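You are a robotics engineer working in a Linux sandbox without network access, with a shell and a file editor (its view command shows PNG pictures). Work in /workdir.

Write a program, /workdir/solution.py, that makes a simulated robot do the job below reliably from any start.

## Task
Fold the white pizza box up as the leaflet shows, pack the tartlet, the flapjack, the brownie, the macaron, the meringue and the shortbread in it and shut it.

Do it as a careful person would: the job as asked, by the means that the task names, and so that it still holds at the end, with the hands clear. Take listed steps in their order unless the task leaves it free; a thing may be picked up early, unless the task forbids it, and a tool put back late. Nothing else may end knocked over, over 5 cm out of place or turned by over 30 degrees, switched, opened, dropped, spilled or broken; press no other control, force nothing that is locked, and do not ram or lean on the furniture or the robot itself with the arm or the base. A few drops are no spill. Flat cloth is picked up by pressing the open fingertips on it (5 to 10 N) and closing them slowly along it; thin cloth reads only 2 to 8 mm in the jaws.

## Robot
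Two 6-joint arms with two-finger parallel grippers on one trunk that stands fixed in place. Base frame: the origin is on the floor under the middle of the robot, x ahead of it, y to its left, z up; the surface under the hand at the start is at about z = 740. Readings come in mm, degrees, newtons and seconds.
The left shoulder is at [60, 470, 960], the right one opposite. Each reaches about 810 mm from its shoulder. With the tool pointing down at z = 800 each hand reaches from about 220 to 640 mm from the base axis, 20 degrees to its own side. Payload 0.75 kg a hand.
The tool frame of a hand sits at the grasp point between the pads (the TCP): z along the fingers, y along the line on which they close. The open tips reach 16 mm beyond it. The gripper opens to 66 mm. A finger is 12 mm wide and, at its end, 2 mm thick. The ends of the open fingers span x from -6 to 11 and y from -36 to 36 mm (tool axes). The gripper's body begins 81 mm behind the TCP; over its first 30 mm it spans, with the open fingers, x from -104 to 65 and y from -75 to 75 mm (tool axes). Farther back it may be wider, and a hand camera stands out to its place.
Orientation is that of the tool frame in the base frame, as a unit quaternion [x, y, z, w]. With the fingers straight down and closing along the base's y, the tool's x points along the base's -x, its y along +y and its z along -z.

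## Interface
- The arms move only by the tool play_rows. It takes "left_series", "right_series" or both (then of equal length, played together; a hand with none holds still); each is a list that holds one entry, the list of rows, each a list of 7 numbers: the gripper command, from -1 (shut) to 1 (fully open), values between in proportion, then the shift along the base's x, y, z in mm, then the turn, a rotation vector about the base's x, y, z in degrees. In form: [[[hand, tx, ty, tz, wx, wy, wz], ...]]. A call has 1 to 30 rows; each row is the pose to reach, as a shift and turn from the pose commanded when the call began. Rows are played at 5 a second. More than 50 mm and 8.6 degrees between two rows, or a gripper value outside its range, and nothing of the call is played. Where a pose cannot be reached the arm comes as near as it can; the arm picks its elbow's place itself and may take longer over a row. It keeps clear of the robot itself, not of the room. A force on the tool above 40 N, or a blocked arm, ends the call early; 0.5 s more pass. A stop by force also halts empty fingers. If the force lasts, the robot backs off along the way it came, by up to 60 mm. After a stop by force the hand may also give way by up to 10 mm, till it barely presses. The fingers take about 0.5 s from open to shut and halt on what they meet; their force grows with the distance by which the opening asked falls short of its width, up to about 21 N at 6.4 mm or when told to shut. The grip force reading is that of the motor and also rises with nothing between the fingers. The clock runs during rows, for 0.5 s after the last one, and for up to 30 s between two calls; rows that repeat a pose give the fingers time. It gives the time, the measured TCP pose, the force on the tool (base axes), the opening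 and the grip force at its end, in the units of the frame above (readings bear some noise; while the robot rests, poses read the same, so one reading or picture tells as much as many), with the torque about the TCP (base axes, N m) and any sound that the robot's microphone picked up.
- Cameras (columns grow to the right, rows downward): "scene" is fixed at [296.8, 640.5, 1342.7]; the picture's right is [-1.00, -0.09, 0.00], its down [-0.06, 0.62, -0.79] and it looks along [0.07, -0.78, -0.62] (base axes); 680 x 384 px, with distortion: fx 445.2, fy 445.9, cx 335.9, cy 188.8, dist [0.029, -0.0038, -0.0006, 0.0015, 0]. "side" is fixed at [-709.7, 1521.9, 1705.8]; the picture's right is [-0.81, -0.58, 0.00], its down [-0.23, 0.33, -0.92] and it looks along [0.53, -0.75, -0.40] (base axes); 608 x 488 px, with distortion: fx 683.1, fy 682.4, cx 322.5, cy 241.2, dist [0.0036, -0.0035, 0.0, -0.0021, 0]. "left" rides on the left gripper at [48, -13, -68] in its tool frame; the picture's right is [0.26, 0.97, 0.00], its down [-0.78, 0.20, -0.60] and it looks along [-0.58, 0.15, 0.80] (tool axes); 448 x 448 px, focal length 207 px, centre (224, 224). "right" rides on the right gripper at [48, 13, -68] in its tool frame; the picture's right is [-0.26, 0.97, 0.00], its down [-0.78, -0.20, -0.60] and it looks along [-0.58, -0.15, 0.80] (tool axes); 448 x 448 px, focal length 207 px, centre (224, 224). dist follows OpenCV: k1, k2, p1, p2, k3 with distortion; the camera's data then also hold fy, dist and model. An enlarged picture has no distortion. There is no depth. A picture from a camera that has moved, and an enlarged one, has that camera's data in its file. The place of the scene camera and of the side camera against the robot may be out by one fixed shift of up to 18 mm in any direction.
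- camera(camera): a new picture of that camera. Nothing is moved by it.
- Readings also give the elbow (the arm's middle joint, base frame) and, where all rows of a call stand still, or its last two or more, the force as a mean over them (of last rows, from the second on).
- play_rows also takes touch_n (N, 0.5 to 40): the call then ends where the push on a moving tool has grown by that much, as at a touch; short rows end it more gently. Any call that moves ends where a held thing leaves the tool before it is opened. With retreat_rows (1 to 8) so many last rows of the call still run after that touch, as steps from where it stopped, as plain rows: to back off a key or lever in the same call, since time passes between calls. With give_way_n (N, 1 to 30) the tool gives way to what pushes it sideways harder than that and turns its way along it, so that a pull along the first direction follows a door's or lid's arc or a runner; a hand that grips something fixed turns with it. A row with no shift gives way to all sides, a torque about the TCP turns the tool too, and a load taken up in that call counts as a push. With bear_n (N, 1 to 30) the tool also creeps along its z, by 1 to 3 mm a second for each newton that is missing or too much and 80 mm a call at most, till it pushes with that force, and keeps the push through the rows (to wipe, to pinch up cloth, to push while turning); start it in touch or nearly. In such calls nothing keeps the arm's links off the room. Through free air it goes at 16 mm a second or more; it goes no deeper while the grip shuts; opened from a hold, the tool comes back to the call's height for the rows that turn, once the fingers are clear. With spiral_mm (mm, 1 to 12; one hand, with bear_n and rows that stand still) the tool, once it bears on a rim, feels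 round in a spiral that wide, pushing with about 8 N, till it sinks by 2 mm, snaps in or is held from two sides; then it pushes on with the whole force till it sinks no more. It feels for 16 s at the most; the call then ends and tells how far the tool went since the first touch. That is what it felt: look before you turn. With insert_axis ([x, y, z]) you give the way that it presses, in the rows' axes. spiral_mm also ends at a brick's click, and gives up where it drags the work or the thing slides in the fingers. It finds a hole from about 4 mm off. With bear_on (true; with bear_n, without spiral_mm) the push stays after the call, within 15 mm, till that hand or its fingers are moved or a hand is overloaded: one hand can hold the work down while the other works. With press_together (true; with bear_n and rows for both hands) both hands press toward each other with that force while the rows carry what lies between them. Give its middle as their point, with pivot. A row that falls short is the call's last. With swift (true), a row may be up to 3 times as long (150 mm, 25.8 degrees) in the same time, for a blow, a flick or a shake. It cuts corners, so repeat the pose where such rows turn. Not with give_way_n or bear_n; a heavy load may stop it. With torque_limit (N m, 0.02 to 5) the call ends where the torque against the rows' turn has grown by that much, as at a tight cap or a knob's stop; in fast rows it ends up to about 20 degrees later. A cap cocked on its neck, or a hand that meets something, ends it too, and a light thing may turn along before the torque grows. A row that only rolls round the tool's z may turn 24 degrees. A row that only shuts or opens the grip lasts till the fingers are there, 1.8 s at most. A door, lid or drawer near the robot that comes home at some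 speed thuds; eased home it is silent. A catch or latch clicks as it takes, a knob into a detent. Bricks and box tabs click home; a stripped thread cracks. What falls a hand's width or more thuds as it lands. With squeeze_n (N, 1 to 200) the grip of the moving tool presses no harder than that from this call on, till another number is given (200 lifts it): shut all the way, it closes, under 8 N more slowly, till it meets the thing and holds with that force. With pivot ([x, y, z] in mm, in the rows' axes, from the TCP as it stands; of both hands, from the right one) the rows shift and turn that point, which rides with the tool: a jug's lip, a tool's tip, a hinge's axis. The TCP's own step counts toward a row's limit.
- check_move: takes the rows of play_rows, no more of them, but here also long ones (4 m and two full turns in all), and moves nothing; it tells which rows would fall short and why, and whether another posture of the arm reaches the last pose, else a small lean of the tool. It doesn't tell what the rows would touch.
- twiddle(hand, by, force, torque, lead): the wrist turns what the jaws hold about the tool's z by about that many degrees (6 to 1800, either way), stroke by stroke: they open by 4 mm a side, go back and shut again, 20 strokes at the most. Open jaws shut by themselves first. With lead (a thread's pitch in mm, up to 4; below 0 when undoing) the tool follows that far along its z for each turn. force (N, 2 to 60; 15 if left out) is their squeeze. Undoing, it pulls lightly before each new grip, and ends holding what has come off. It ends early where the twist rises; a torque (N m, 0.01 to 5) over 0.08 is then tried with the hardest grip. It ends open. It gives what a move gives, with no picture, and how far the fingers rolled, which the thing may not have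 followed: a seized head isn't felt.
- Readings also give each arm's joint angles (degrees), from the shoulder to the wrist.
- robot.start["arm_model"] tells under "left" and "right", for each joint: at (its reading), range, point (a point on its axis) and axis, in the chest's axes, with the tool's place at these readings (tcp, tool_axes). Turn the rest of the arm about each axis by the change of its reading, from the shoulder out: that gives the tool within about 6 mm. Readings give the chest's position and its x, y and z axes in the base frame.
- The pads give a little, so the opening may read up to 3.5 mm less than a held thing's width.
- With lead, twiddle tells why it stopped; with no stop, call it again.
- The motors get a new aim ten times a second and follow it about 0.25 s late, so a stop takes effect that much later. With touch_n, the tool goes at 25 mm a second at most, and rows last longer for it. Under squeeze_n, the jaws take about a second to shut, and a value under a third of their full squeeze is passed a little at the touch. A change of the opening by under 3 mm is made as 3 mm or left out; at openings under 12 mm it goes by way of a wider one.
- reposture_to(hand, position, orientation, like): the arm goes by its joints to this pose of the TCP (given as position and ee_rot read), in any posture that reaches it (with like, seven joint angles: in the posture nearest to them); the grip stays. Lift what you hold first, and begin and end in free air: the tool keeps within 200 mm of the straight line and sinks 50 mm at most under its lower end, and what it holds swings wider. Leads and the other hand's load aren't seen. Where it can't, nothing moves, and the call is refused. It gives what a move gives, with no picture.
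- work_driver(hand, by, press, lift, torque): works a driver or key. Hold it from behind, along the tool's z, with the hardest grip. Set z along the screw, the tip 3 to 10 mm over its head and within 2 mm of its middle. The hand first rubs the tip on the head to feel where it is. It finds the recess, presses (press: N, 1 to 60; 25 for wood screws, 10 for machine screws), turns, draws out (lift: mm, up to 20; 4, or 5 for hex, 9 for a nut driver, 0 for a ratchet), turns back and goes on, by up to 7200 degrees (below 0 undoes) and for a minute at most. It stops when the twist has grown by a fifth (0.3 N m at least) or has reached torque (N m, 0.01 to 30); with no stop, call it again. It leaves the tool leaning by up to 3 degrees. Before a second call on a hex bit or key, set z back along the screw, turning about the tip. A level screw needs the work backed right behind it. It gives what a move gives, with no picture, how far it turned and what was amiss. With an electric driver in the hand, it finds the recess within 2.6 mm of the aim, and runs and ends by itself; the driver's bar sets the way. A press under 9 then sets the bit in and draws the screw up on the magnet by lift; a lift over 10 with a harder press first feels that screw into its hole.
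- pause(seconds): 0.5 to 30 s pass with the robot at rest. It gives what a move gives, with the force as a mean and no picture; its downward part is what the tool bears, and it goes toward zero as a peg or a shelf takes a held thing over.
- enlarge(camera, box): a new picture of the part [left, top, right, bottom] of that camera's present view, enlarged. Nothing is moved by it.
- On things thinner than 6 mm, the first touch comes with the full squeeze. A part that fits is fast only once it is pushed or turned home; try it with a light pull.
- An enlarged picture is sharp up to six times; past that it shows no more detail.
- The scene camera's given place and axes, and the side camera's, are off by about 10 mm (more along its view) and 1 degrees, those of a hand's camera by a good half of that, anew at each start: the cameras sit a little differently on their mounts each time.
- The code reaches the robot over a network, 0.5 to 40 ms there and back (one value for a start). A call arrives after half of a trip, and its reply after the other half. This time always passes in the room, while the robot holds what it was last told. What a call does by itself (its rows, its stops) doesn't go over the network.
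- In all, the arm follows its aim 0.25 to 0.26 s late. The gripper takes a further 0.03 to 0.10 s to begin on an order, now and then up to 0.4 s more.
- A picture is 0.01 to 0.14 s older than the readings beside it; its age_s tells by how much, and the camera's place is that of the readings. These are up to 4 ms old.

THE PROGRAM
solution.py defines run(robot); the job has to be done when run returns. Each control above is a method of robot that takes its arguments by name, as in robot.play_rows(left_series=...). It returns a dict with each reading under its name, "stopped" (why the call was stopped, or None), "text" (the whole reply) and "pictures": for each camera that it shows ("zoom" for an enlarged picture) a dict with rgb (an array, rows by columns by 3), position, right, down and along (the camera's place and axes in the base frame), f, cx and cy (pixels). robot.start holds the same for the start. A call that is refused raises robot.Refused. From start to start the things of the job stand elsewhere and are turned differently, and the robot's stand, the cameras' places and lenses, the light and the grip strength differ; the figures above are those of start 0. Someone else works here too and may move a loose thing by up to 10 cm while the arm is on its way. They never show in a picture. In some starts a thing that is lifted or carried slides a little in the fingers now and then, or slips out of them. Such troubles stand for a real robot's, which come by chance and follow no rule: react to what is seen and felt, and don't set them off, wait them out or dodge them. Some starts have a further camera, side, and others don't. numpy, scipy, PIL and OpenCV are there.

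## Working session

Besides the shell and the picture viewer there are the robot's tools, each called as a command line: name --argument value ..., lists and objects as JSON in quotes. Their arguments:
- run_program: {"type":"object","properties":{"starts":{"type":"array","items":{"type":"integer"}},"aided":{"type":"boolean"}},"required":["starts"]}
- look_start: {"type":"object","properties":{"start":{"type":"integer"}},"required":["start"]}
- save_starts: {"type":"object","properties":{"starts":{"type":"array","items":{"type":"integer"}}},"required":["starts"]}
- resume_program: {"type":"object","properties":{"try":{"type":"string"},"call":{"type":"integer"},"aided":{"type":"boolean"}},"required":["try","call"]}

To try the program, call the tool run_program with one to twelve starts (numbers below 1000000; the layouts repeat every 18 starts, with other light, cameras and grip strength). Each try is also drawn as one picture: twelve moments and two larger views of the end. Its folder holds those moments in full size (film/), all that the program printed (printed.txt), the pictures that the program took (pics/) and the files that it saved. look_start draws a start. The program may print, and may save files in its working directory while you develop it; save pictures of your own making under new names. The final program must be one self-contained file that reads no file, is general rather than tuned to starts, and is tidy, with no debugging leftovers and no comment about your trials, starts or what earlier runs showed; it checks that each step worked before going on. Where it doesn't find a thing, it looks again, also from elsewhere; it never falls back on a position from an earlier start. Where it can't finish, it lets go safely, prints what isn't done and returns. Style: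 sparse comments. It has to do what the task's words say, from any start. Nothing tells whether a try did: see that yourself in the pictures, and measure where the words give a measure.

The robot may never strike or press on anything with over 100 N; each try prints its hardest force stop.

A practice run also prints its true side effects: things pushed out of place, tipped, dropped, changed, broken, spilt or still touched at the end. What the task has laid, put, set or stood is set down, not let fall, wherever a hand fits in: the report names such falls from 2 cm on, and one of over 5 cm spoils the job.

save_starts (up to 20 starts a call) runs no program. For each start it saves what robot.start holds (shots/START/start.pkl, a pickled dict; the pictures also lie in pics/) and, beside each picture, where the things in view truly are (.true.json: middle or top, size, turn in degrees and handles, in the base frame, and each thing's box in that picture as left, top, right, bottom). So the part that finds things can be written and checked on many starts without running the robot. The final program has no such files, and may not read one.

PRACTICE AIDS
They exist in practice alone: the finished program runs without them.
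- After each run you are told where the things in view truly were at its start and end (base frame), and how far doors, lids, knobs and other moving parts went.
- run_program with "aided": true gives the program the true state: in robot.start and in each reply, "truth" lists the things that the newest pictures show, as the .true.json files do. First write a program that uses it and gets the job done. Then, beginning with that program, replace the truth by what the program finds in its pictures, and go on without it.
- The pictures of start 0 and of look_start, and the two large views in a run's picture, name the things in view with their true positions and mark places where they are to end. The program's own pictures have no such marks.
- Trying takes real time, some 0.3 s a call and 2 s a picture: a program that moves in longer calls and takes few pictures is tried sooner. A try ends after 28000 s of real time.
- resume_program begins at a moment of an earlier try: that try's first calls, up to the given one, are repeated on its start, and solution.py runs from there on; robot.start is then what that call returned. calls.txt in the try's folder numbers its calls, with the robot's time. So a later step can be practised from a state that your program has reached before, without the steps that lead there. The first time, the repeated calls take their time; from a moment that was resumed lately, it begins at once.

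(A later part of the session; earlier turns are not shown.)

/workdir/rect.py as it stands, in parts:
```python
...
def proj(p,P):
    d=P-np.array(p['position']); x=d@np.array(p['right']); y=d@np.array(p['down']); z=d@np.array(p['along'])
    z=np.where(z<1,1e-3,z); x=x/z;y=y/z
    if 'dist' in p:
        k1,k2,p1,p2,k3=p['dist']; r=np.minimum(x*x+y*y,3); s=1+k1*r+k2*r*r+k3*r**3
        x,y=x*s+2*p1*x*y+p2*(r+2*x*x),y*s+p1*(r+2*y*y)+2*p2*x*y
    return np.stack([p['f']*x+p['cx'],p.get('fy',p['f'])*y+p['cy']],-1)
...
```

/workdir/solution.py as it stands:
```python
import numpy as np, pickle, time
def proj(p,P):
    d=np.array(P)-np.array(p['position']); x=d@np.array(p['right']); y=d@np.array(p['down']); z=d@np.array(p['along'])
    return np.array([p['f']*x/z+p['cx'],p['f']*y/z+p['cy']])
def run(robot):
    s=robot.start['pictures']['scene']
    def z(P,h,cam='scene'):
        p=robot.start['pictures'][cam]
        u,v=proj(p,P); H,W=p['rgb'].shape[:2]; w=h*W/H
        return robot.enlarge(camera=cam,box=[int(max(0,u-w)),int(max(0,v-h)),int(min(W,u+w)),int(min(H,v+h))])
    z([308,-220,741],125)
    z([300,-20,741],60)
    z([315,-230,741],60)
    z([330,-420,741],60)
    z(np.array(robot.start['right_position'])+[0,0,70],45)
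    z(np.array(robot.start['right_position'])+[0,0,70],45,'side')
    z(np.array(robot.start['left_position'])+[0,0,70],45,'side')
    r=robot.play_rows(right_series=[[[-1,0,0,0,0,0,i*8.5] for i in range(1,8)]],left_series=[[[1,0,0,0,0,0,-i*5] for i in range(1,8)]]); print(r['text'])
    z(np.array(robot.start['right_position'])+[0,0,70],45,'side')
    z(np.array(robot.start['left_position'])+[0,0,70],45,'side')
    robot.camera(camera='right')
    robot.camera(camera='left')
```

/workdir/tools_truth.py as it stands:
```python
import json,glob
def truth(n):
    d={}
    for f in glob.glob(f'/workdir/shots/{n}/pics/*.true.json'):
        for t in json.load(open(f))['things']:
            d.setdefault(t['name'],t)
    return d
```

run_program --starts '[5]' --aided true

```text
start 5: the program ran to its end; ended at 2 s after 12 calls; force stops 0; side effects: none; picture: runs/004_start5/film.png
truly, at the start (base frame, mm): white pizza box middle [308.0, -118.0, 741.0], turned -174.0 degrees; tartlet middle [437.0, 270.0, 753.0], turned -113.0 degrees; white pizza box inside top [308.0, -120.0, 743.0], turned -174.0 degrees; flapjack middle [400.0, 196.0, 753.0], turned -29.0 degrees; brownie middle [513.0, 231.0, 754.0], turned -122.0 degrees; macaron middle [476.0, 158.0, 754.0], turned -110.0 degrees; meringue middle [590.0, 192.0, 754.0], turned -24.0 degrees; shortbread middle [553.0, 119.0, 752.0], turned -31.0 degrees; white pizza box front wall middle [293.0, 12.0, 741.0], turned to -0.0 degrees (shut 90.0, open 0.0); white pizza box wall top middle [290.0, 39.0, 741.0], turned to 0.0 degrees (shut 90.0, open 0.0); white pizza box inner wall middle [287.0, 66.0, 741.0], turned to 0.0 degrees (shut 90.0, open 0.0); white pizza box right front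 ear middle [168.0, -1.0, 741.0], turned to -0.0 degrees (shut 90.0, open 0.0); white pizza box right side middle [183.0, -132.0, 741.0], turned to 0.0 degrees (shut 90.0, open 0.0); small baking tray middle [495.0, 194.0, 744.0], turned -117.0 degrees; white pizza box left front ear middle [418.0, 27.0, 741.0], turned to -0.0 degrees (shut 90.0, open 0.0); white pizza box left side middle [432.0, -104.0, 741.0], turned to 0.0 degrees (shut 90.0, open 0.0)
truly, at the end (base frame, mm): white pizza box middle [308.0, -118.0, 741.0], turned -174.0 degrees; tartlet middle [437.0, 270.0, 753.0], turned -113.0 degrees; white pizza box inside top [308.0, -120.0, 743.0], turned -174.0 degrees; flapjack middle [400.0, 196.0, 753.0], turned -29.0 degrees; brownie middle [513.0, 231.0, 754.0], turned -122.0 degrees; macaron middle [476.0, 158.0, 754.0], turned -110.0 degrees; meringue middle [590.0, 192.0, 754.0], turned -24.0 degrees; shortbread middle [553.0, 119.0, 752.0], turned -31.0 degrees; white pizza box front wall middle [293.0, 12.0, 741.0], turned to -0.0 degrees (shut 90.0, open 0.0); white pizza box wall top middle [290.0, 39.0, 741.0], turned to 0.0 degrees (shut 90.0, open 0.0); white pizza box inner wall middle [287.0, 66.0, 741.0], turned to 0.0 degrees (shut 90.0, open 0.0); white pizza box right front ear middle [168.0, -1.0, 741.0], turned to -0.0 degrees (shut 90.0, open 0.0); white pizza box right side middle [183.0, -132.0, 741.0], turned to 0.0 degrees (shut 90.0, open 0.0); small baking tray middle [495.0, 194.0, 744.0], turned -117.0 degrees; white pizza box left front ear middle [418.0, 27.0, 741.0], turned to -0.0 degrees (shut 90.0, open 0.0); white pizza box left side middle [432.0, -104.0, 741.0], turned to 0.0 degrees (shut 90.0, open 0.0)
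truly, parts that move: white pizza box front wall turns from 90 (shut) to 0 (open) degrees: -0 at the start, -0 to -0 on the way, -0 at the end; white pizza box wall top turns from 90 (shut) to 0 (open) degrees: 0 at the start, 0 to 0 on the way, 0 at the end; white pizza box inner wall turns from 90 (shut) to 0 (open) degrees: 0 at the start, 0 to 0 on the way, 0 at the end; white pizza box right front ear turns from 90 (shut) to 0 (open) degrees: -0 at the start, -0 to -0 on the way, -0 at the end; white pizza box right side turns from 90 (shut) to 0 (open) degrees: 0 at the start, 0 to 0 on the way, 0 at the end; white pizza box left front ear turns from 90 (shut) to 0 (open) degrees: -0 at the start, -0 to -0 on the way, -0 at the end; white pizza box left side turns from 90 (shut) to 0 (open) degrees: 0 at the start, 0 to 0 on the way, 0 at the end
time: 2.2
left_position: [347.2, 233.4, 1067.1]
left_ee_rot: [0.298, 0.955, 0.003, -0.008]
left_ft_force: [0.0, -0.8, 1.2]
left_torque: [0.05, 0.05, 0.06]
left_width: 66.0
left_finger_force: 0.1
left_joint angles: [39.5, 3.1, 0.0, 84.9, 0.0, 93.0, 4.7]
left_elbow: [117.9, 422.2, 1255.9]
right_position: [284.8, -43.4, 1067.2]
right_ee_rot: [-0.495, 0.869, -0.006, -0.011]
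right_ft_force: [0.5, -1.4, -1.3]
right_torque: [-0.02, 0.0, -0.03]
right_width: 0.0
right_finger_force: 21.3
right_joint angles: [62.2, 28.7, 0.0, 47.4, 0.0, 105.4, 2.8]
right_elbow: [152.2, -296.2, 1195.0]
left joints allow a turn about the tool's z of: [180.0, -170.0]
right joints allow a turn about the tool's z of: [170.0, -170.0]
chest position: [0.1, 0.1, 960.1]
chest axes: [[1.0, 0.0, 0.0], [0.0, 1.0, 0.0], [0.0, 0.0, 1.0]]
```

```bash
cd /workdir; cat > mont.py <<'E'
import sys,glob
from PIL import Image, ImageDraw
def mont(fs,out,cols=3,w=None):
    ims=[Image.open(f).convert('RGB') for f in fs]
    if w: ims=[i.resize((w,int(i.height*w/i.width)),Image.LANCZOS) for i in ims]
    W=max(i.width for i in ims);H=max(i.height for i in ims)
    cols=min(cols,len(ims))
    M=Image.new('RGB',(W*cols,H*((len(ims)+cols-1)//cols)))
    for k,(i,f) in enumerate(zip(ims,fs)):
        ImageDraw.Draw(i).text((3,3),f.split('/')[-1][:-4],fill=(0,255,0)); M.paste(i,((k%cols)*W,(k//cols)*H))
    M.save(out)
if __name__=='__main__':
    run=sorted(glob.glob('runs/*'))[-1] if sys.argv[1]=='-' else glob.glob(f'runs/{int(sys.argv[1]):03d}*')[0]
    fs=[]
    for pat in sys.argv[2].split(','): fs+=[f for f in sorted(glob.glob(f'{run}/pics/{pat}.png')) if '/000_' not in f]
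    print(run,len(fs))
    mont(sorted(fs),'v/m.png',int(sys.argv[3]) if len(sys.argv)>3 else 3,int(sys.argv[4]) if len(sys.argv)>4 else None)
E
python3 mont.py - '*' 3
```

```text
runs/004_start5 11
```

View /workdir/v/m.png

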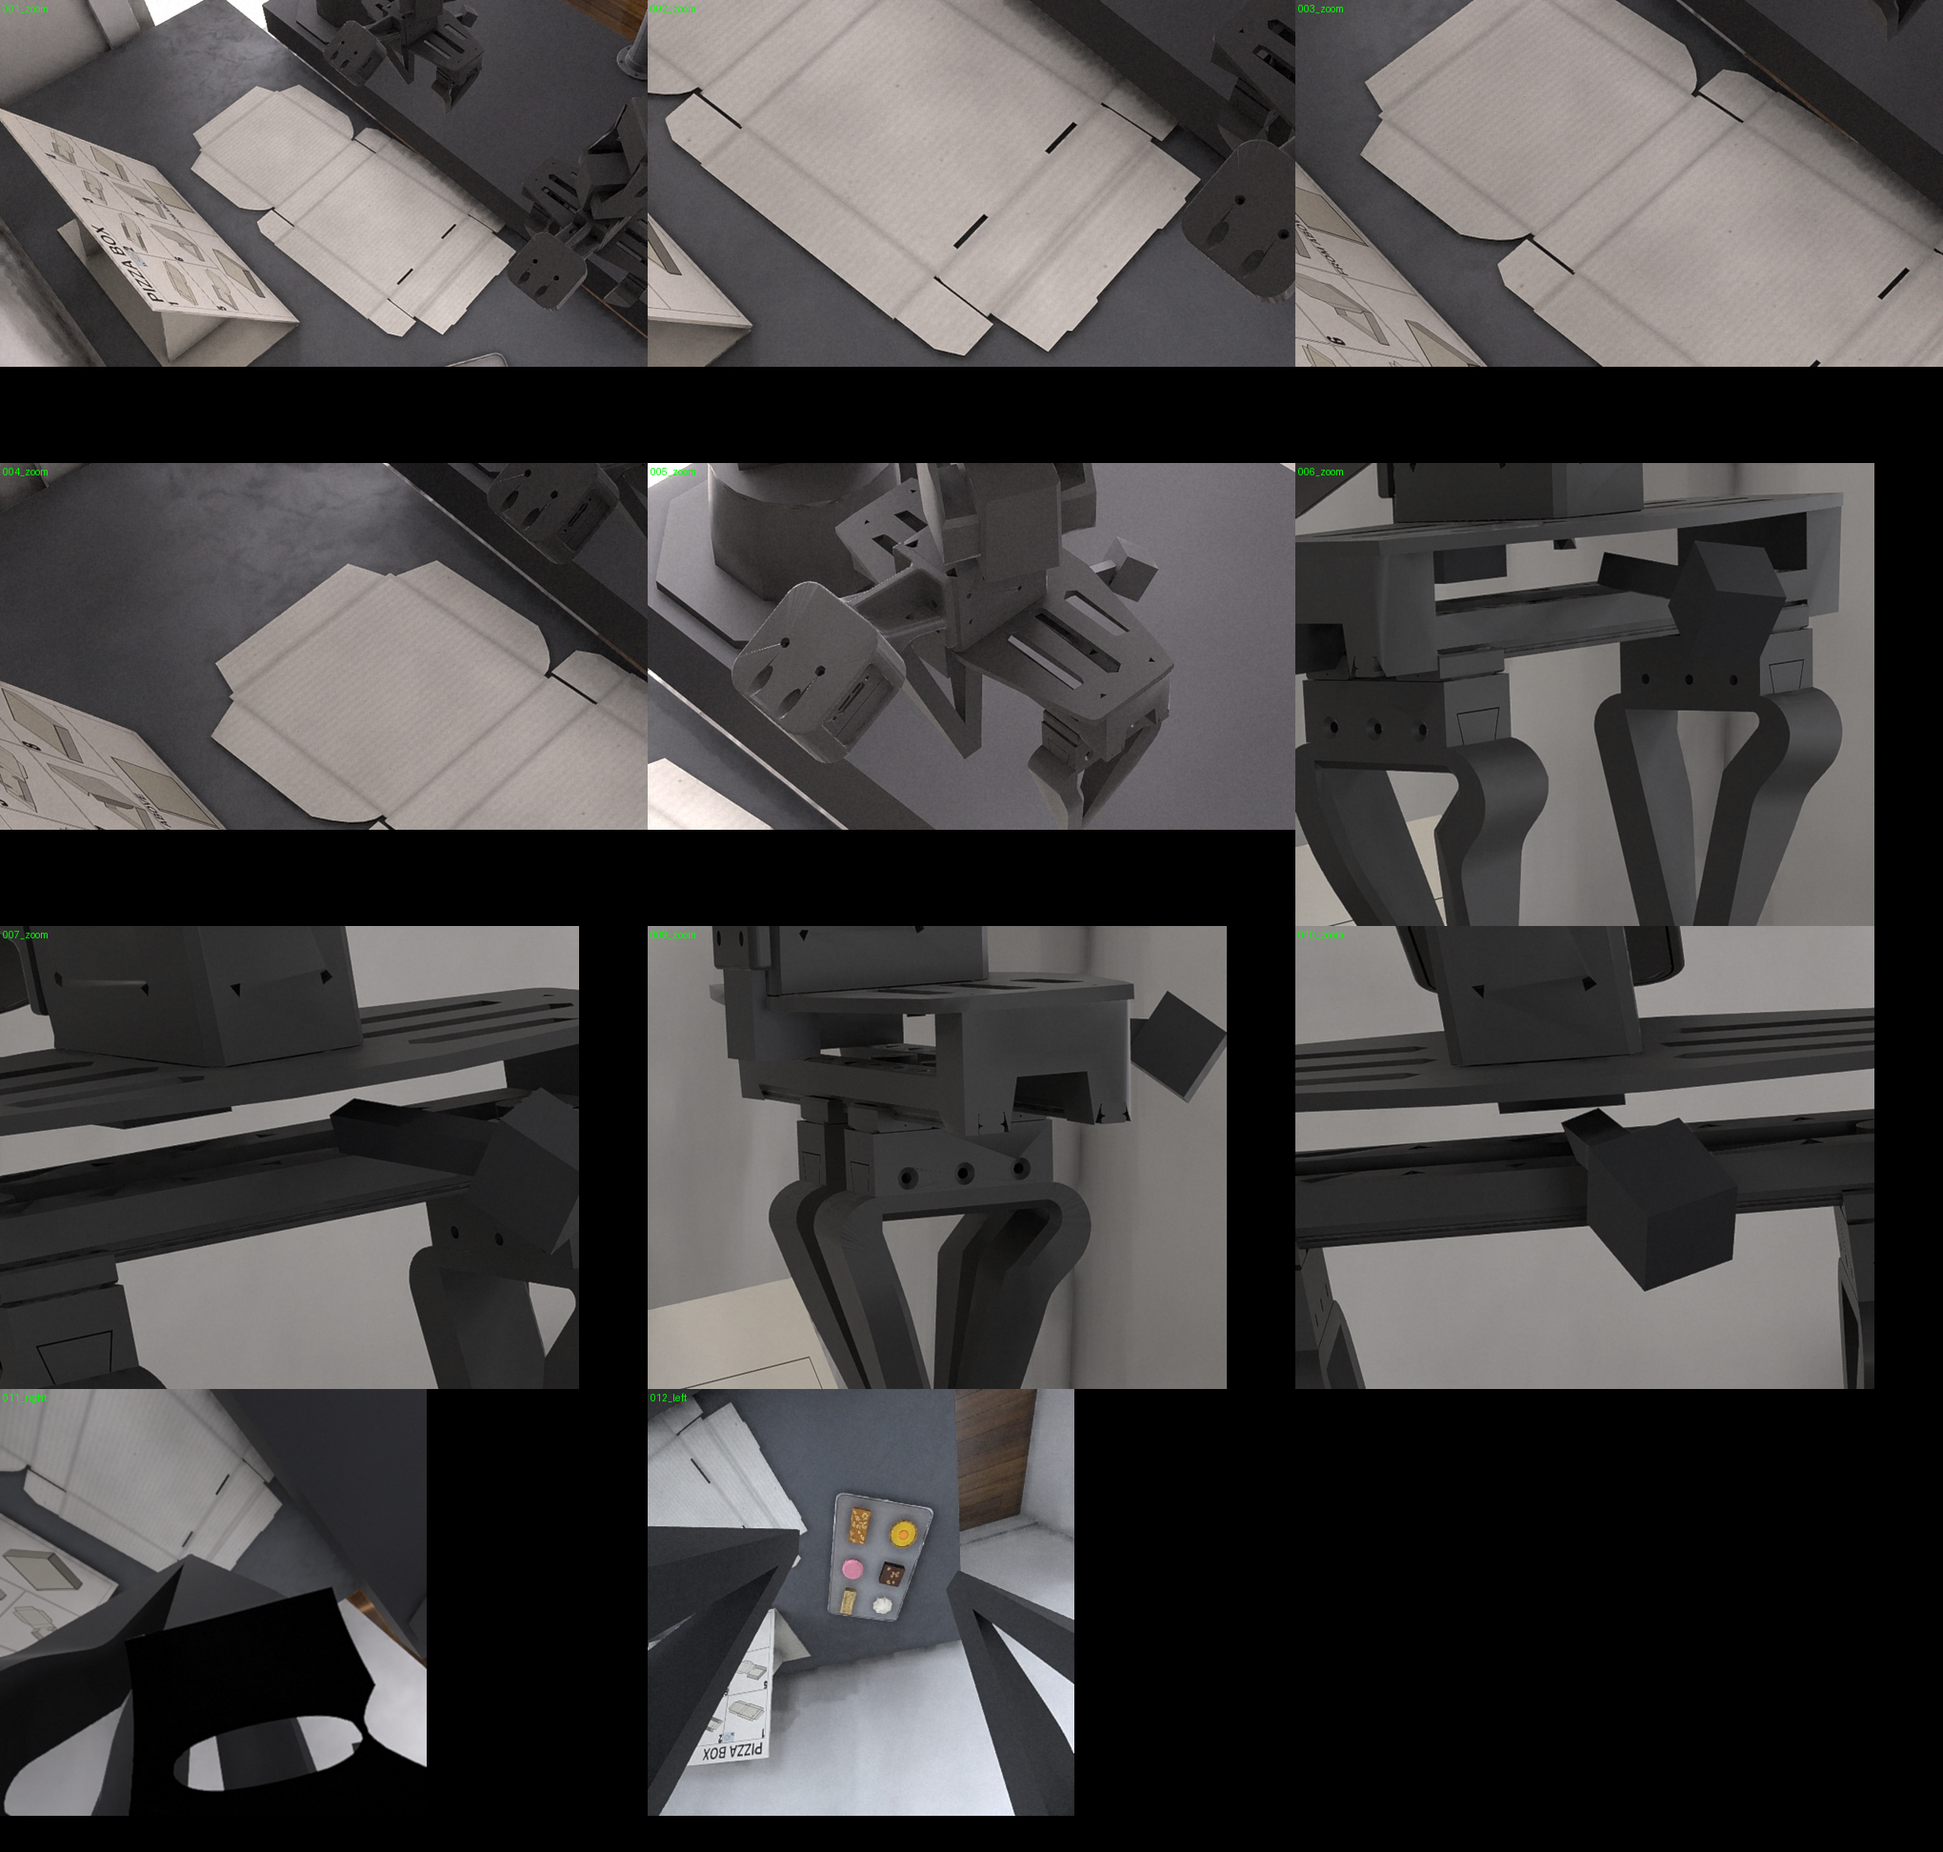

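```bash
cd /workdir; cat > lp.py <<'E'
import json,glob,numpy as np
from PIL import Image
def rundir(n): return sorted(glob.glob('/workdir/runs/*'))[-1] if n=='-' else glob.glob(f'/workdir/runs/{int(n):03d}*')[0]
def loadpic(f):
    p=json.load(open(f[:-4]+'.json')); p={k:(np.array(v) if isinstance(v,list) else v) for k,v in p.items()}
    p['rgb']=np.array(Image.open(f).convert('RGB')); return p
def pic(run,call): return loadpic(glob.glob(f'{rundir(run)}/pics/{call:03d}_*.png')[0])
E
python3 -c "
from lp import *; from rect import *
a=np.radians(-174); R=np.array([[np.cos(a),-np.sin(a),0],[np.sin(a),np.cos(a),0],[0,0,1]])
s=2.6
U,V=np.meshgrid(np.arange(-240,450,1/s),np.arange(-180,180,1/s))
P=np.stack([V,U,0*U],-1)@R.T+[308,-118,743]
acc=0;w=0
for c in (2,3,4):
    p=pic(4,c); uv=proj(p,P).astype(np.float32)
    im=cv2.remap(p['rgb'],uv[...,0],uv[...,1],cv2.INTER_CUBIC); m=cv2.remap(np.ones(p['rgb'].shape[:2],np.float32),uv[...,0],uv[...,1],cv2.INTER_NEAREST)
    acc=acc+im*m[...,None]; w=w+m
im=(acc/np.maximum(w,1e-3)[...,None]).astype(np.uint8).copy()
np.save('v/rect5.npy',im)
for u in range(-200,450,50): x=int((u+240)*s); cv2.line(im,(x,0),(x,15),(255,255,0)); cv2.putText(im,str(u),(x,28),0,.5,(255,255,0))
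for u in range(-150,180,50): x=int((u+180)*s); cv2.line(im,(0,x),(15,x),(255,255,0)); cv2.putText(im,str(u),(18,x),0,.5,(255,255,0))
Image.fromarray(im).save('v/m.png')
"
```

```text
(no output)
```

View /workdir/v/m.png

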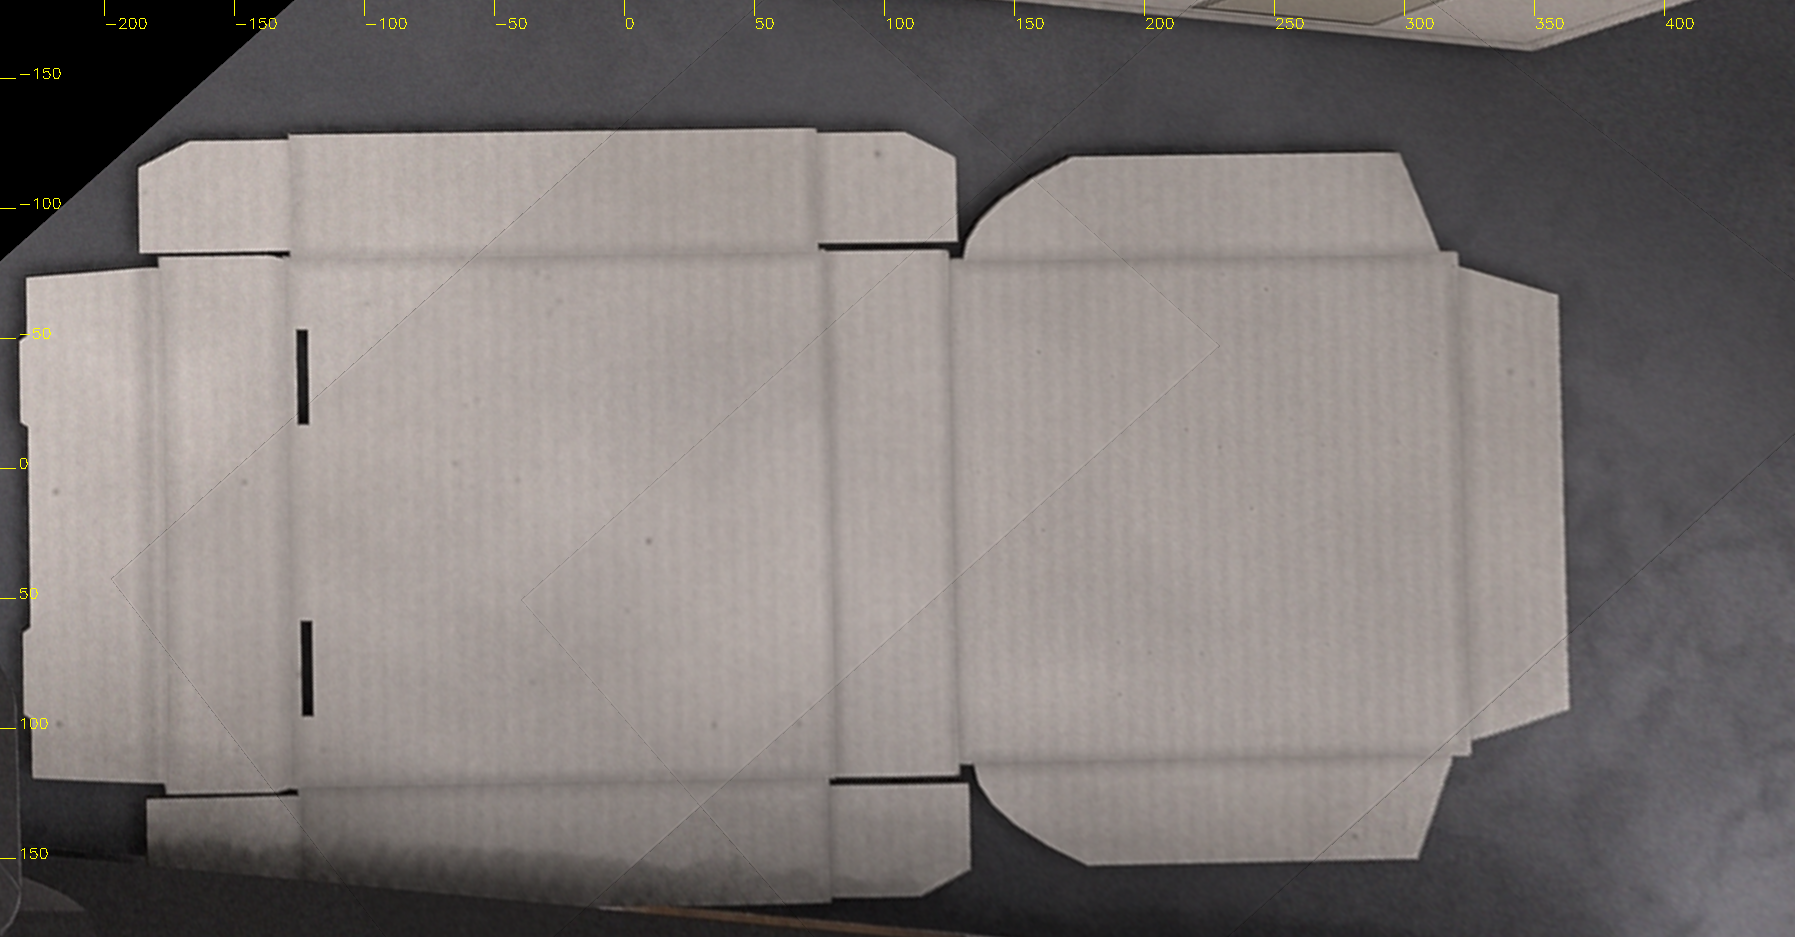

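```bash
cd /workdir; python3 -c "
from tools_truth import *
import numpy as np
from scipy.optimize import least_squares
D=[truth(n) for n in range(18)]
keys=[]
obs=[]
for n,d in enumerate(D):
    for k,t in d.items():
        if 'pizza' in k:
            for f in ('centre','pivot','top','handles'):
                if f in t:
                    key=(k[16:],f)
                    if key not in keys: keys.append(key)
                    obs.append((n,keys.index(key),np.array(t[f]).ravel()[:2]))
def res(x):
    po=x[:54].reshape(18,3); pt=x[54:].reshape(-1,2); r=[]
    for n,k,o in obs:
        c,s=np.cos(po[n,2]),np.sin(po[n,2]); r+=list(po[n,:2]+[c*pt[k,0]-s*pt[k,1],s*pt[k,0]+c*pt[k,1]]-o)
    r+=list(pt[keys.index(('','centre'))]*100); r.append(100*(pt[keys.index(('inner wall','centre'))][0]))
    return np.array(r)
x0=np.r_[np.array([[*d['white pizza box']['centre'][:2],np.radians(d['white pizza box']['yaw'])] for d in D]).ravel(),np.zeros(2*len(keys))]
s=least_squares(res,x0)
for k,p in zip(keys,s.x[54:].reshape(-1,2)): print(k,p.round(1))
np.save('truepose.npy',s.x[:54].reshape(18,3))
"
python3 -c "
import numpy as np,cv2
from scipy.optimize import least_squares
im=np.load('v/rect5.npy'); g=cv2.cvtColor(im,cv2.COLOR_RGB2GRAY)
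P={'tab_o':((20,342),(24,714)),'tab_i':((21,422),(23,632)),'in_c':((27,277),(33,777)),'top_c':((158,266),(164,784)),'fw_c':((158,257),(166,793)),
'fe_i':((139,252),(147,799)),'fe_r':((289,252),(298,796)),'fe_c':((139,167),None),'fe_d':((189,141),None),'fe_e':((289,140),None),'s_f':((289,134),None),'s_b':((816,128),(831,902)),'be_a':((817,132),(832,897)),'be_b':((905,132),(922,896)),'be_c':((955,157),(970,869)),'be_d':((957,241),(968,784)),'be_e':((818,243),(830,785)),
'bw':((949,250),(959,775)),'lid0':((950,258),(960,765)),'lf0':((963,258),(975,766)),'lf1':((968,238),(980,786)),'lf2':((986,214),(997,808)),'lf3':((1025,183),(1040,839)),'lf4':((1072,156),(1087,865)),'lf5':((1399,153),(1418,858)),'lf6':((1440,251),(1452,756)),'lid1':((1458,252),(1471,754)),'ff0':((1459,266),(1471,739)),'ff1':((1558,295),(1569,709)),
'slot_a':((296.5,330),(302,716)),'slot_b':((307.5,330),(313.5,716)),'slot_c':((298,424),(301,621)),'slot_d':((309,424),(312,621)),'cr_f':((290,260),(297,789)),'cr_b':((824,256),(836,780))}
def H(h,p):
    p=(np.array(p,float)-[600,500])/2.6; q=np.array([[h[0],1+h[1],h[2]],[1+h[3],h[4],h[5]],[h[6]*1e-3,h[7]*1e-3,1]])@[p[0],p[1],1]; return q[:2]/q[2]
def res(h):
    r=[]
    for k,(a,b) in P.items():
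        if b: A,B=H(h,a),H(h,b); r+=[A[0]+B[0],A[1]-B[1]]
    y=lambda k:H(h,P[k][0])[1]; x=lambda k:-H(h,P[k][0])[0]
    r+=[3*(y('s_f')+103.3),3*(y('s_b')-103.3),3*(y('fw_c')+154.6),3*(y('bw')-154.6),3*(x('s_b')-149.6),3*(x('s_f')-149.6),y('fe_i')+161.5,y('be_d')-158]
    return r
s=least_squares(res,np.zeros(8)); print(np.round(s.fun,1)[-8:], np.std(s.fun))
for k,(a,b) in P.items(): print(k,H(s.x,a).round(1),H(s.x,b).round(1) if b else '')
"
```

```text
('', 'centre') [-0.  0.]
('inside', 'top') [-0.   1.7]
('right front ear', 'centre') [ 125.4 -132.4]
('right front ear', 'pivot') [ 126.3 -103.2]
('right front ear', 'handles') [ 121.2 -155.1]
('right side', 'centre') [ 1.255e+02 -1.000e-01]
('right side', 'pivot') [101.4   0. ]
('front wall', 'centre') [ 1.000e-01 -1.308e+02]
('front wall', 'pivot') [   0.  -106.7]
('wall top', 'centre') [-1.000e-01 -1.582e+02]
('wall top', 'pivot') [ 1.000e-01 -1.546e+02]
('inner wall', 'centre') [  -0.  -185.1]
('inner wall', 'pivot') [-1.000e-01 -1.614e+02]
('inner wall', 'handles') [ 1.000e-01 -2.007e+02]
('right back ear', 'centre') [125.4 130. ]
('right back ear', 'pivot') [126.4 103.1]
('right back ear', 'handles') [121.  150.7]
('left front ear', 'centre') [-125.4 -132.5]
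('left front ear', 'pivot') [-126.2 -103.3]
('left front ear', 'handles') [-115.8 -155.3]
('left side', 'centre') [-1.258e+02 -1.000e-01]
('left side', 'pivot') [-101.5   -0.2]
('back wall', 'centre') [  0.2 130.5]
('back wall', 'pivot') [1.000e-01 1.063e+02]
('left back ear', 'centre') [-125.5  130.5]
('left back ear', 'pivot') [-126.1  103.3]
('left back ear', 'handles') [-116.   150.9]
[ 0.4 -0.4 -0.1  0.3 -0.   0.  -0.5 -0.1] 0.4814169357407431
tab_o [ -70.9 -208.3] [  71.2 -208.5]
tab_i [ -40.3 -208.3] [  39.9 -208.5]
in_c [ -95.8 -205.3] [  95.2 -205.3]
top_c [ -99.4 -154.7] [  98.9 -155.1]
fw_c [-102.8 -154.6] [ 102.3 -154.3]
fe_i [-104.8 -162. ] [ 104.5 -161.7]
fe_r [-104.1 -103.9] [ 104.5 -103.5]
fe_c [-137.5 -161.5] 
fe_d [-147.3 -142. ] 
fe_e [-147.3 -103.2] 
s_f [-149.6 -103.2] 
s_b [-149.6  103.2] [149.4 103. ]
be_a [-148.   103.5] [147.5 103.4]
be_b [-147.6  138.3] [147.9 138.7]
be_c [-137.7  157.8] [137.9 157.8]
be_d [-105.   157.9] [105.2 157.7]
be_e [-104.9  103.1] [104.5 103.5]
bw [-101.5  154.7] [101.7 154.3]
lid0 [-98.4 155. ] [ 97.9 154.7]
lf0 [-98.3 160.2] [ 98.4 160.6]
lf1 [-106.1  162.3] [106.1 162.4]
lf2 [-115.3  169.6] [114.7 168.9]
lf3 [-127.2  185.4] [127.  185.6]
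lf4 [-137.5  204.2] [137.4 203.9]
lf5 [-137.2  334.7] [137.5 335.1]
lf6 [-98.6 350.1] [ 98.3 349.7]
lid1 [-98.1 357.3] [ 97.6 357.3]
ff0 [-92.6 357.6] [ 91.8 357.5]
ff1 [-80.7 397. ] [ 80.9 397. ]
slot_a [ -74.  -101.4] [  74.  -101.5]
slot_b [-73.9 -97.1] [ 74.1 -97. ]
slot_c [ -37.9 -101.4] [  37.7 -101.3]
slot_d [-37.8 -97.1] [ 37.8 -97.1]
cr_f [-101.  -103.5] [ 101.8 -103.8]
cr_b [-99.8 105.3] [102.6 105.9]
```

```bash
cd /workdir; mkdir -p src; cat > src/exp0.py <<'E'
import numpy as np, pickle, time
from scipy.spatial.transform import Rotation as Rot
LOG=[]
def rv(v): return Rot.from_rotvec(v,degrees=True).as_matrix()
def down(yaw=0,tilt=(0,0,0)): return rv(tilt)@rv([0,0,yaw])@np.diag([-1.,1,-1])
class Arm:
    def __init__(s,robot,n):
        s.r=robot;s.n=n;s.last=robot.start
        s.p=np.array(robot.start[n+'_position'],float); s.R=Rot.from_quat(robot.start[n+'_ee_rot']).as_matrix(); s.g=1
    def read(s): return np.array(s.last[s.n+'_position']),Rot.from_quat(s.last[s.n+'_ee_rot']).as_matrix()
    def go(s,p=None,R=None,g=None,step=30,astep=8,hold=0,**kw):
        p=s.p if p is None else np.array(p,float); R=s.R if R is None else R; g=s.g if g is None else g
        d=p-s.p; w=Rot.from_matrix(R@s.R.T).as_rotvec(degrees=True)
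        n=int(max(1,np.ceil(np.linalg.norm(d)/step),np.ceil(np.linalg.norm(w)/astep))); n=min(n,30-hold)
        rows=[[float(g),*map(float,d*min(i,n)/n),*map(float,w*min(i,n)/n)] for i in range(1,n+1+hold)]
        s.last=s.r.play_rows(**{s.n+'_series':[rows]},**kw); s.p=p;s.R=R;s.g=g
        rp,rR=s.read()
        print(s.n[0],'cmd',p.round(1),'err',(rp-p).round(1),Rot.from_matrix(rR@R.T).as_rotvec(degrees=True).round(1),'F',s.last[s.n+'_ft_force'],s.last['stopped'] or '')
        LOG.append(dict(arm=s.n,p=p,R=R,reply={k:v for k,v in s.last.items() if k!='pictures'}))
        return s.last
    def snap(s):
        r=s.r.camera(camera=s.n); LOG[-1]['pic']=r['pictures'][s.n]; return r
def save(): pickle.dump(LOG,open('log.pkl','wb'))
E
cat src/exp0.py - > solution.py <<'E'
def run(robot):
    R=Arm(robot,'right'); L=Arm(robot,'left')
    T={t['name']:t for t in robot.start['truth']}
    c=np.array(T['white pizza box']['centre']); c[2]=740
    for g in (1,0.3,-0.3,-1,1):
        R.go(g=g,hold=3); r=R.snap(); L.go(g=g,hold=3); L.snap()
    print(r.keys())
    rng=np.random.default_rng(0)
    for i in range(26):
        p=c+[rng.uniform(-90,40),rng.uniform(-200,110),rng.uniform(70,170)]
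        t=rng.uniform(-25,25,3); t[2]=0
        R.go(p,down(rng.uniform(-90,90),t)); R.snap()
    R.go([300,-400,1000],down())
    for i in range(10):
        p=c+[rng.uniform(-90,30),rng.uniform(80,200),rng.uniform(90,170)]
        t=rng.uniform(-12,12,3)+[-30,-10,0]; t[2]=0
        L.go(p,down(rng.uniform(-90,20),t)); L.snap()
    save()
E
```

```text
(no output)
```

run_program --starts '[0]' --aided true

```text
start 0: the program ran to its end; ended at 104 s after 93 calls; force stops 0; side effects: none; picture: runs/005_start0/film.png
truly, at the start (base frame, mm): white pizza box middle [452.0, -228.0, 741.0], turned -175.0 degrees; tartlet middle [434.0, 248.0, 753.0], turned -114.0 degrees; white pizza box inside top [452.0, -230.0, 743.0], turned -175.0 degrees; flapjack middle [395.0, 176.0, 753.0], turned -30.0 degrees; brownie middle [510.0, 208.0, 754.0], turned -123.0 degrees; macaron middle [471.0, 135.0, 754.0], turned -111.0 degrees; meringue middle [586.0, 167.0, 754.0], turned -25.0 degrees; shortbread middle [547.0, 95.0, 752.0], turned -32.0 degrees; white pizza box right front ear middle [315.0, -108.0, 741.0], turned to -0.0 degrees (shut 90.0, open 0.0); white pizza box right side middle [327.0, -240.0, 741.0], turned to 0.0 degrees (shut 90.0, open 0.0); white pizza box front wall middle [440.0, -98.0, 741.0], turned to -0.0 degrees (shut 90.0, open 0.0); small baking tray middle [490.0, 171.0, 744.0], turned -118.0 degrees; white pizza box wall top middle [437.0, -70.0, 741.0], turned to 0.0 degrees (shut 90.0, open 0.0); white pizza box inner wall middle [435.0, -44.0, 741.0], turned to 0.0 degrees (shut 90.0, open 0.0); white pizza box right back ear middle [339.0, -369.0, 741.0], turned to 0.0 degrees (shut 90.0, open 0.0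); white pizza box left front ear middle [564.0, -84.0, 741.0], turned to -0.0 degrees (shut 90.0, open 0.0)
truly, at the end (base frame, mm): white pizza box middle [452.0, -228.0, 741.0], turned -175.0 degrees; tartlet middle [434.0, 248.0, 753.0], turned -114.0 degrees; white pizza box inside top [452.0, -230.0, 743.0], turned -175.0 degrees; flapjack middle [395.0, 176.0, 753.0], turned -30.0 degrees; brownie middle [510.0, 208.0, 754.0], turned -123.0 degrees; macaron middle [471.0, 135.0, 754.0], turned -111.0 degrees; meringue middle [586.0, 167.0, 754.0], turned -25.0 degrees; shortbread middle [547.0, 95.0, 752.0], turned -32.0 degrees; white pizza box wall top middle [437.0, -70.0, 741.0], turned to 0.0 degrees (shut 90.0, open 0.0); white pizza box inner wall middle [435.0, -44.0, 741.0], turned to 0.0 degrees (shut 90.0, open 0.0); white pizza box front wall middle [440.0, -98.0, 741.0], turned to -0.0 degrees (shut 90.0, open 0.0); white pizza box right front ear middle [315.0, -108.0, 741.0], turned to -0.0 degrees (shut 90.0, open 0.0); white pizza box left front ear middle [564.0, -84.0, 741.0], turned to -0.0 degrees (shut 90.0, open 0.0); white pizza box right side middle [327.0, -240.0, 741.0], turned to 0.0 degrees (shut 90.0, open 0.0); white pizza box left side middle [577.0, -216.0, 741.0], turned to 0.0 degrees (shut 90.0, open 0.0); white pizza box right back ear middle [339.0, -369.0, 741.0], turned to 0.0 degrees (shut 90.0, open 0.0)
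truly, parts that move: white pizza box right front ear turns from 90 (shut) to 0 (open) degrees: -0 at the start, -0 to -0 on the way, -0 at the end; white pizza box right side turns from 90 (shut) to 0 (open) degrees: 0 at the start, 0 to 0 on the way, 0 at the end; white pizza box front wall turns from 90 (shut) to 0 (open) degrees: -0 at the start, -0 to -0 on the way, -0 at the end; white pizza box wall top turns from 90 (shut) to 0 (open) degrees: 0 at the start, 0 to 0 on the way, 0 at the end; white pizza box inner wall turns from 90 (shut) to 0 (open) degrees: 0 at the start, 0 to 0 on the way, 0 at the end; white pizza box right back ear turns from 90 (shut) to 0 (open) degrees: 0 at the start, 0 to 0 on the way, 0 at the end; white pizza box left front ear turns from 90 (shut) to 0 (open) degrees: -0 at the start, -0 to -0 on the way, -0 at the end; white pizza box back wall turns from 90 (shut) to 0 (open) degrees: -0 at the start, -0 to -0 on the way, -0 at the end
 cmd [ 420.5 -181.1  833.1] err [-3.2 -3.9  0.8] [-1.2  0.   0.6] F [-2.7, -2.2, 0.3] 
r cmd [ 437.4 -335.4  877.2] err [-4.9 -0.8 -7.5] [-1.5  0.9  0.5] F [-0.7, 0.1, -1.2] 
r cmd [ 443.8 -140.6  854. ] err [-2.4 -6.5 -0.1] [ 0.2  0.8 -0.8] F [-2.7, -2.4, 0.6] 
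r cmd [ 491.4 -133.8  856. ] err [-2.7 -5.7 -1.3] [ 0.7  1.5 -0.8] F [-2.7, -2.5, 2.1] 
r cmd [ 415.9 -200.3  881.1] err [-3.7  0.  -3.9] [0.1 2.4 0.6] F [2.1, 1.3, -1.0] 
r cmd [ 487.8 -423.4  896.4] err [-5.2  1.7  1.2] [ 1.   2.  -0.5] F [-3.2, 0.6, 0.4] 
r cmd [ 477.7 -173.1  858. ] err [-1.8 -2.3 -0.2] [-0.4 -0.   0.8] F [-4.4, -3.7, -0.1] 
r cmd [ 432.1 -290.7  903.1] err [-2.4  3.8 -4.4] [-1.3  0.9  1.1] F [3.5, 1.8, -0.3] 
r cmd [ 455.5 -423.   885.8] err [-4.7  1.1  2.4] [ 0.9  1.7 -0.6] F [-4.0, 0.4, 0.5] 
r cmd [ 370.7 -321.3  853. ] err [ 0.3 -2.4 -0.5] [-0.3 -0.1 -0.2] F [2.0, 0.3, -1.2] 
r cmd [ 477.5 -358.   822.5] err [-5.8 -2.8  1.4] [ 1.1  1.8 -0.9] F [-3.2, -1.1, 1.1] 
r cmd [ 434.9 -338.6  851.3] err [-3.1  1.5 -3.4] [-0.   0.4  0.7] F [2.7, 1.3, 0.0] 
r cmd [ 433.8 -243.9  894.8] err [-3.6 -3.4  0.6] [-1.1  0.2  0.4] F [-2.0, -2.6, -0.4] 
r cmd [ 469.  -299.2  893. ] err [-2.6  3.2  1.4] [1.2 0.5 0.2] F [1.3, 2.0, 0.7] 
r cmd [ 397.6 -210.2  904.4] err [-0.2 -4.4  2.4] [-0.3  0.   0.4] F [-3.8, -2.6, -0.5] 
r cmd [ 417.9 -276.5  907.6] err [-2. -0. -2.] [0.4 1.9 0.3] F [2.3, 1.9, 0.2] 
r cmd [ 476.6 -269.7  844.4] err [-8.3 -1.5 -1.2] [0.4 2.  0.8] F [-3.5, -1.0, -0.5] 
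r cmd [ 467.6 -221.   905.8] err [-3.7 -2.6 -1.4] [-0.9 -0.3  0.1] F [-3.7, -1.6, -0.8] 
r cmd [ 300. -400. 1000.] err [1.  2.6 3.3] [ 1.1 -0.3 -0.1] F [0.9, 0.5, -0.1] 
l cmd [378.9 -67.6 887.2] err [-1.3  5.7 -4.8] [0.3 0.8 0.2] F [-2.1, 2.7, 0.6] 
l cmd [ 431.4 -124.7  872.1] err [ 1.   6.6 -6.9] [-0.1  0.8 -0.1] F [-2.7, 5.2, -0.9] 
l cmd [362.8 -55.3 908.3] err [  3.7   1.1 -13.7] [ 0.9  0.4 -0.1] F [2.4, -3.6, -0.2] 
l cmd [385.4 -78.7 878.2] err [-0.4  5.1 -5.4] [ 0.4  0.3 -0.2] F [-2.1, 4.0, 0.0] 
l cmd [ 383.3 -101.4  835. ] err [2.6 2.8 1.2] [ 0.2 -0.7 -0. ] F [-0.5, -0.5, 0.7] 
l cmd [418.7 -38.5 891.3] err [ -3.4  -0.  -16.7] [ 1.1  2.4 -0.4] F [2.9, -4.6, 0.0] 
l cmd [466.3 -71.9 869.7] err [-3.2  2.  -4.5] [ 0.2  0.3 -0.2] F [-0.9, 0.0, 0.1] 
l cmd [417.2 -87.1 893.2] err [ -2.2   0.6 -17.7] [ 1.   0.6 -0.1] F [2.4, -4.4, -0.7] 
l cmd [420.7 -29.4 844.6] err [-4.2  2.  -2.2] [-0.2 -0.  -0.2] F [-4.4, 4.0, 0.5] 
l cmd [434.3 -69.4 903.1] err [ -4.4   3.3 -16.9] [ 1.1  1.7 -0.2] F [-1.6, 1.7, -0.2]
```

```bash
cd /workdir; ls runs/005*; python3 mont.py - '*' 8 224
```

```text
calls.txt
film
film.png
log.pkl
pics
printed.txt
solution.py
runs/005_start0 46
```

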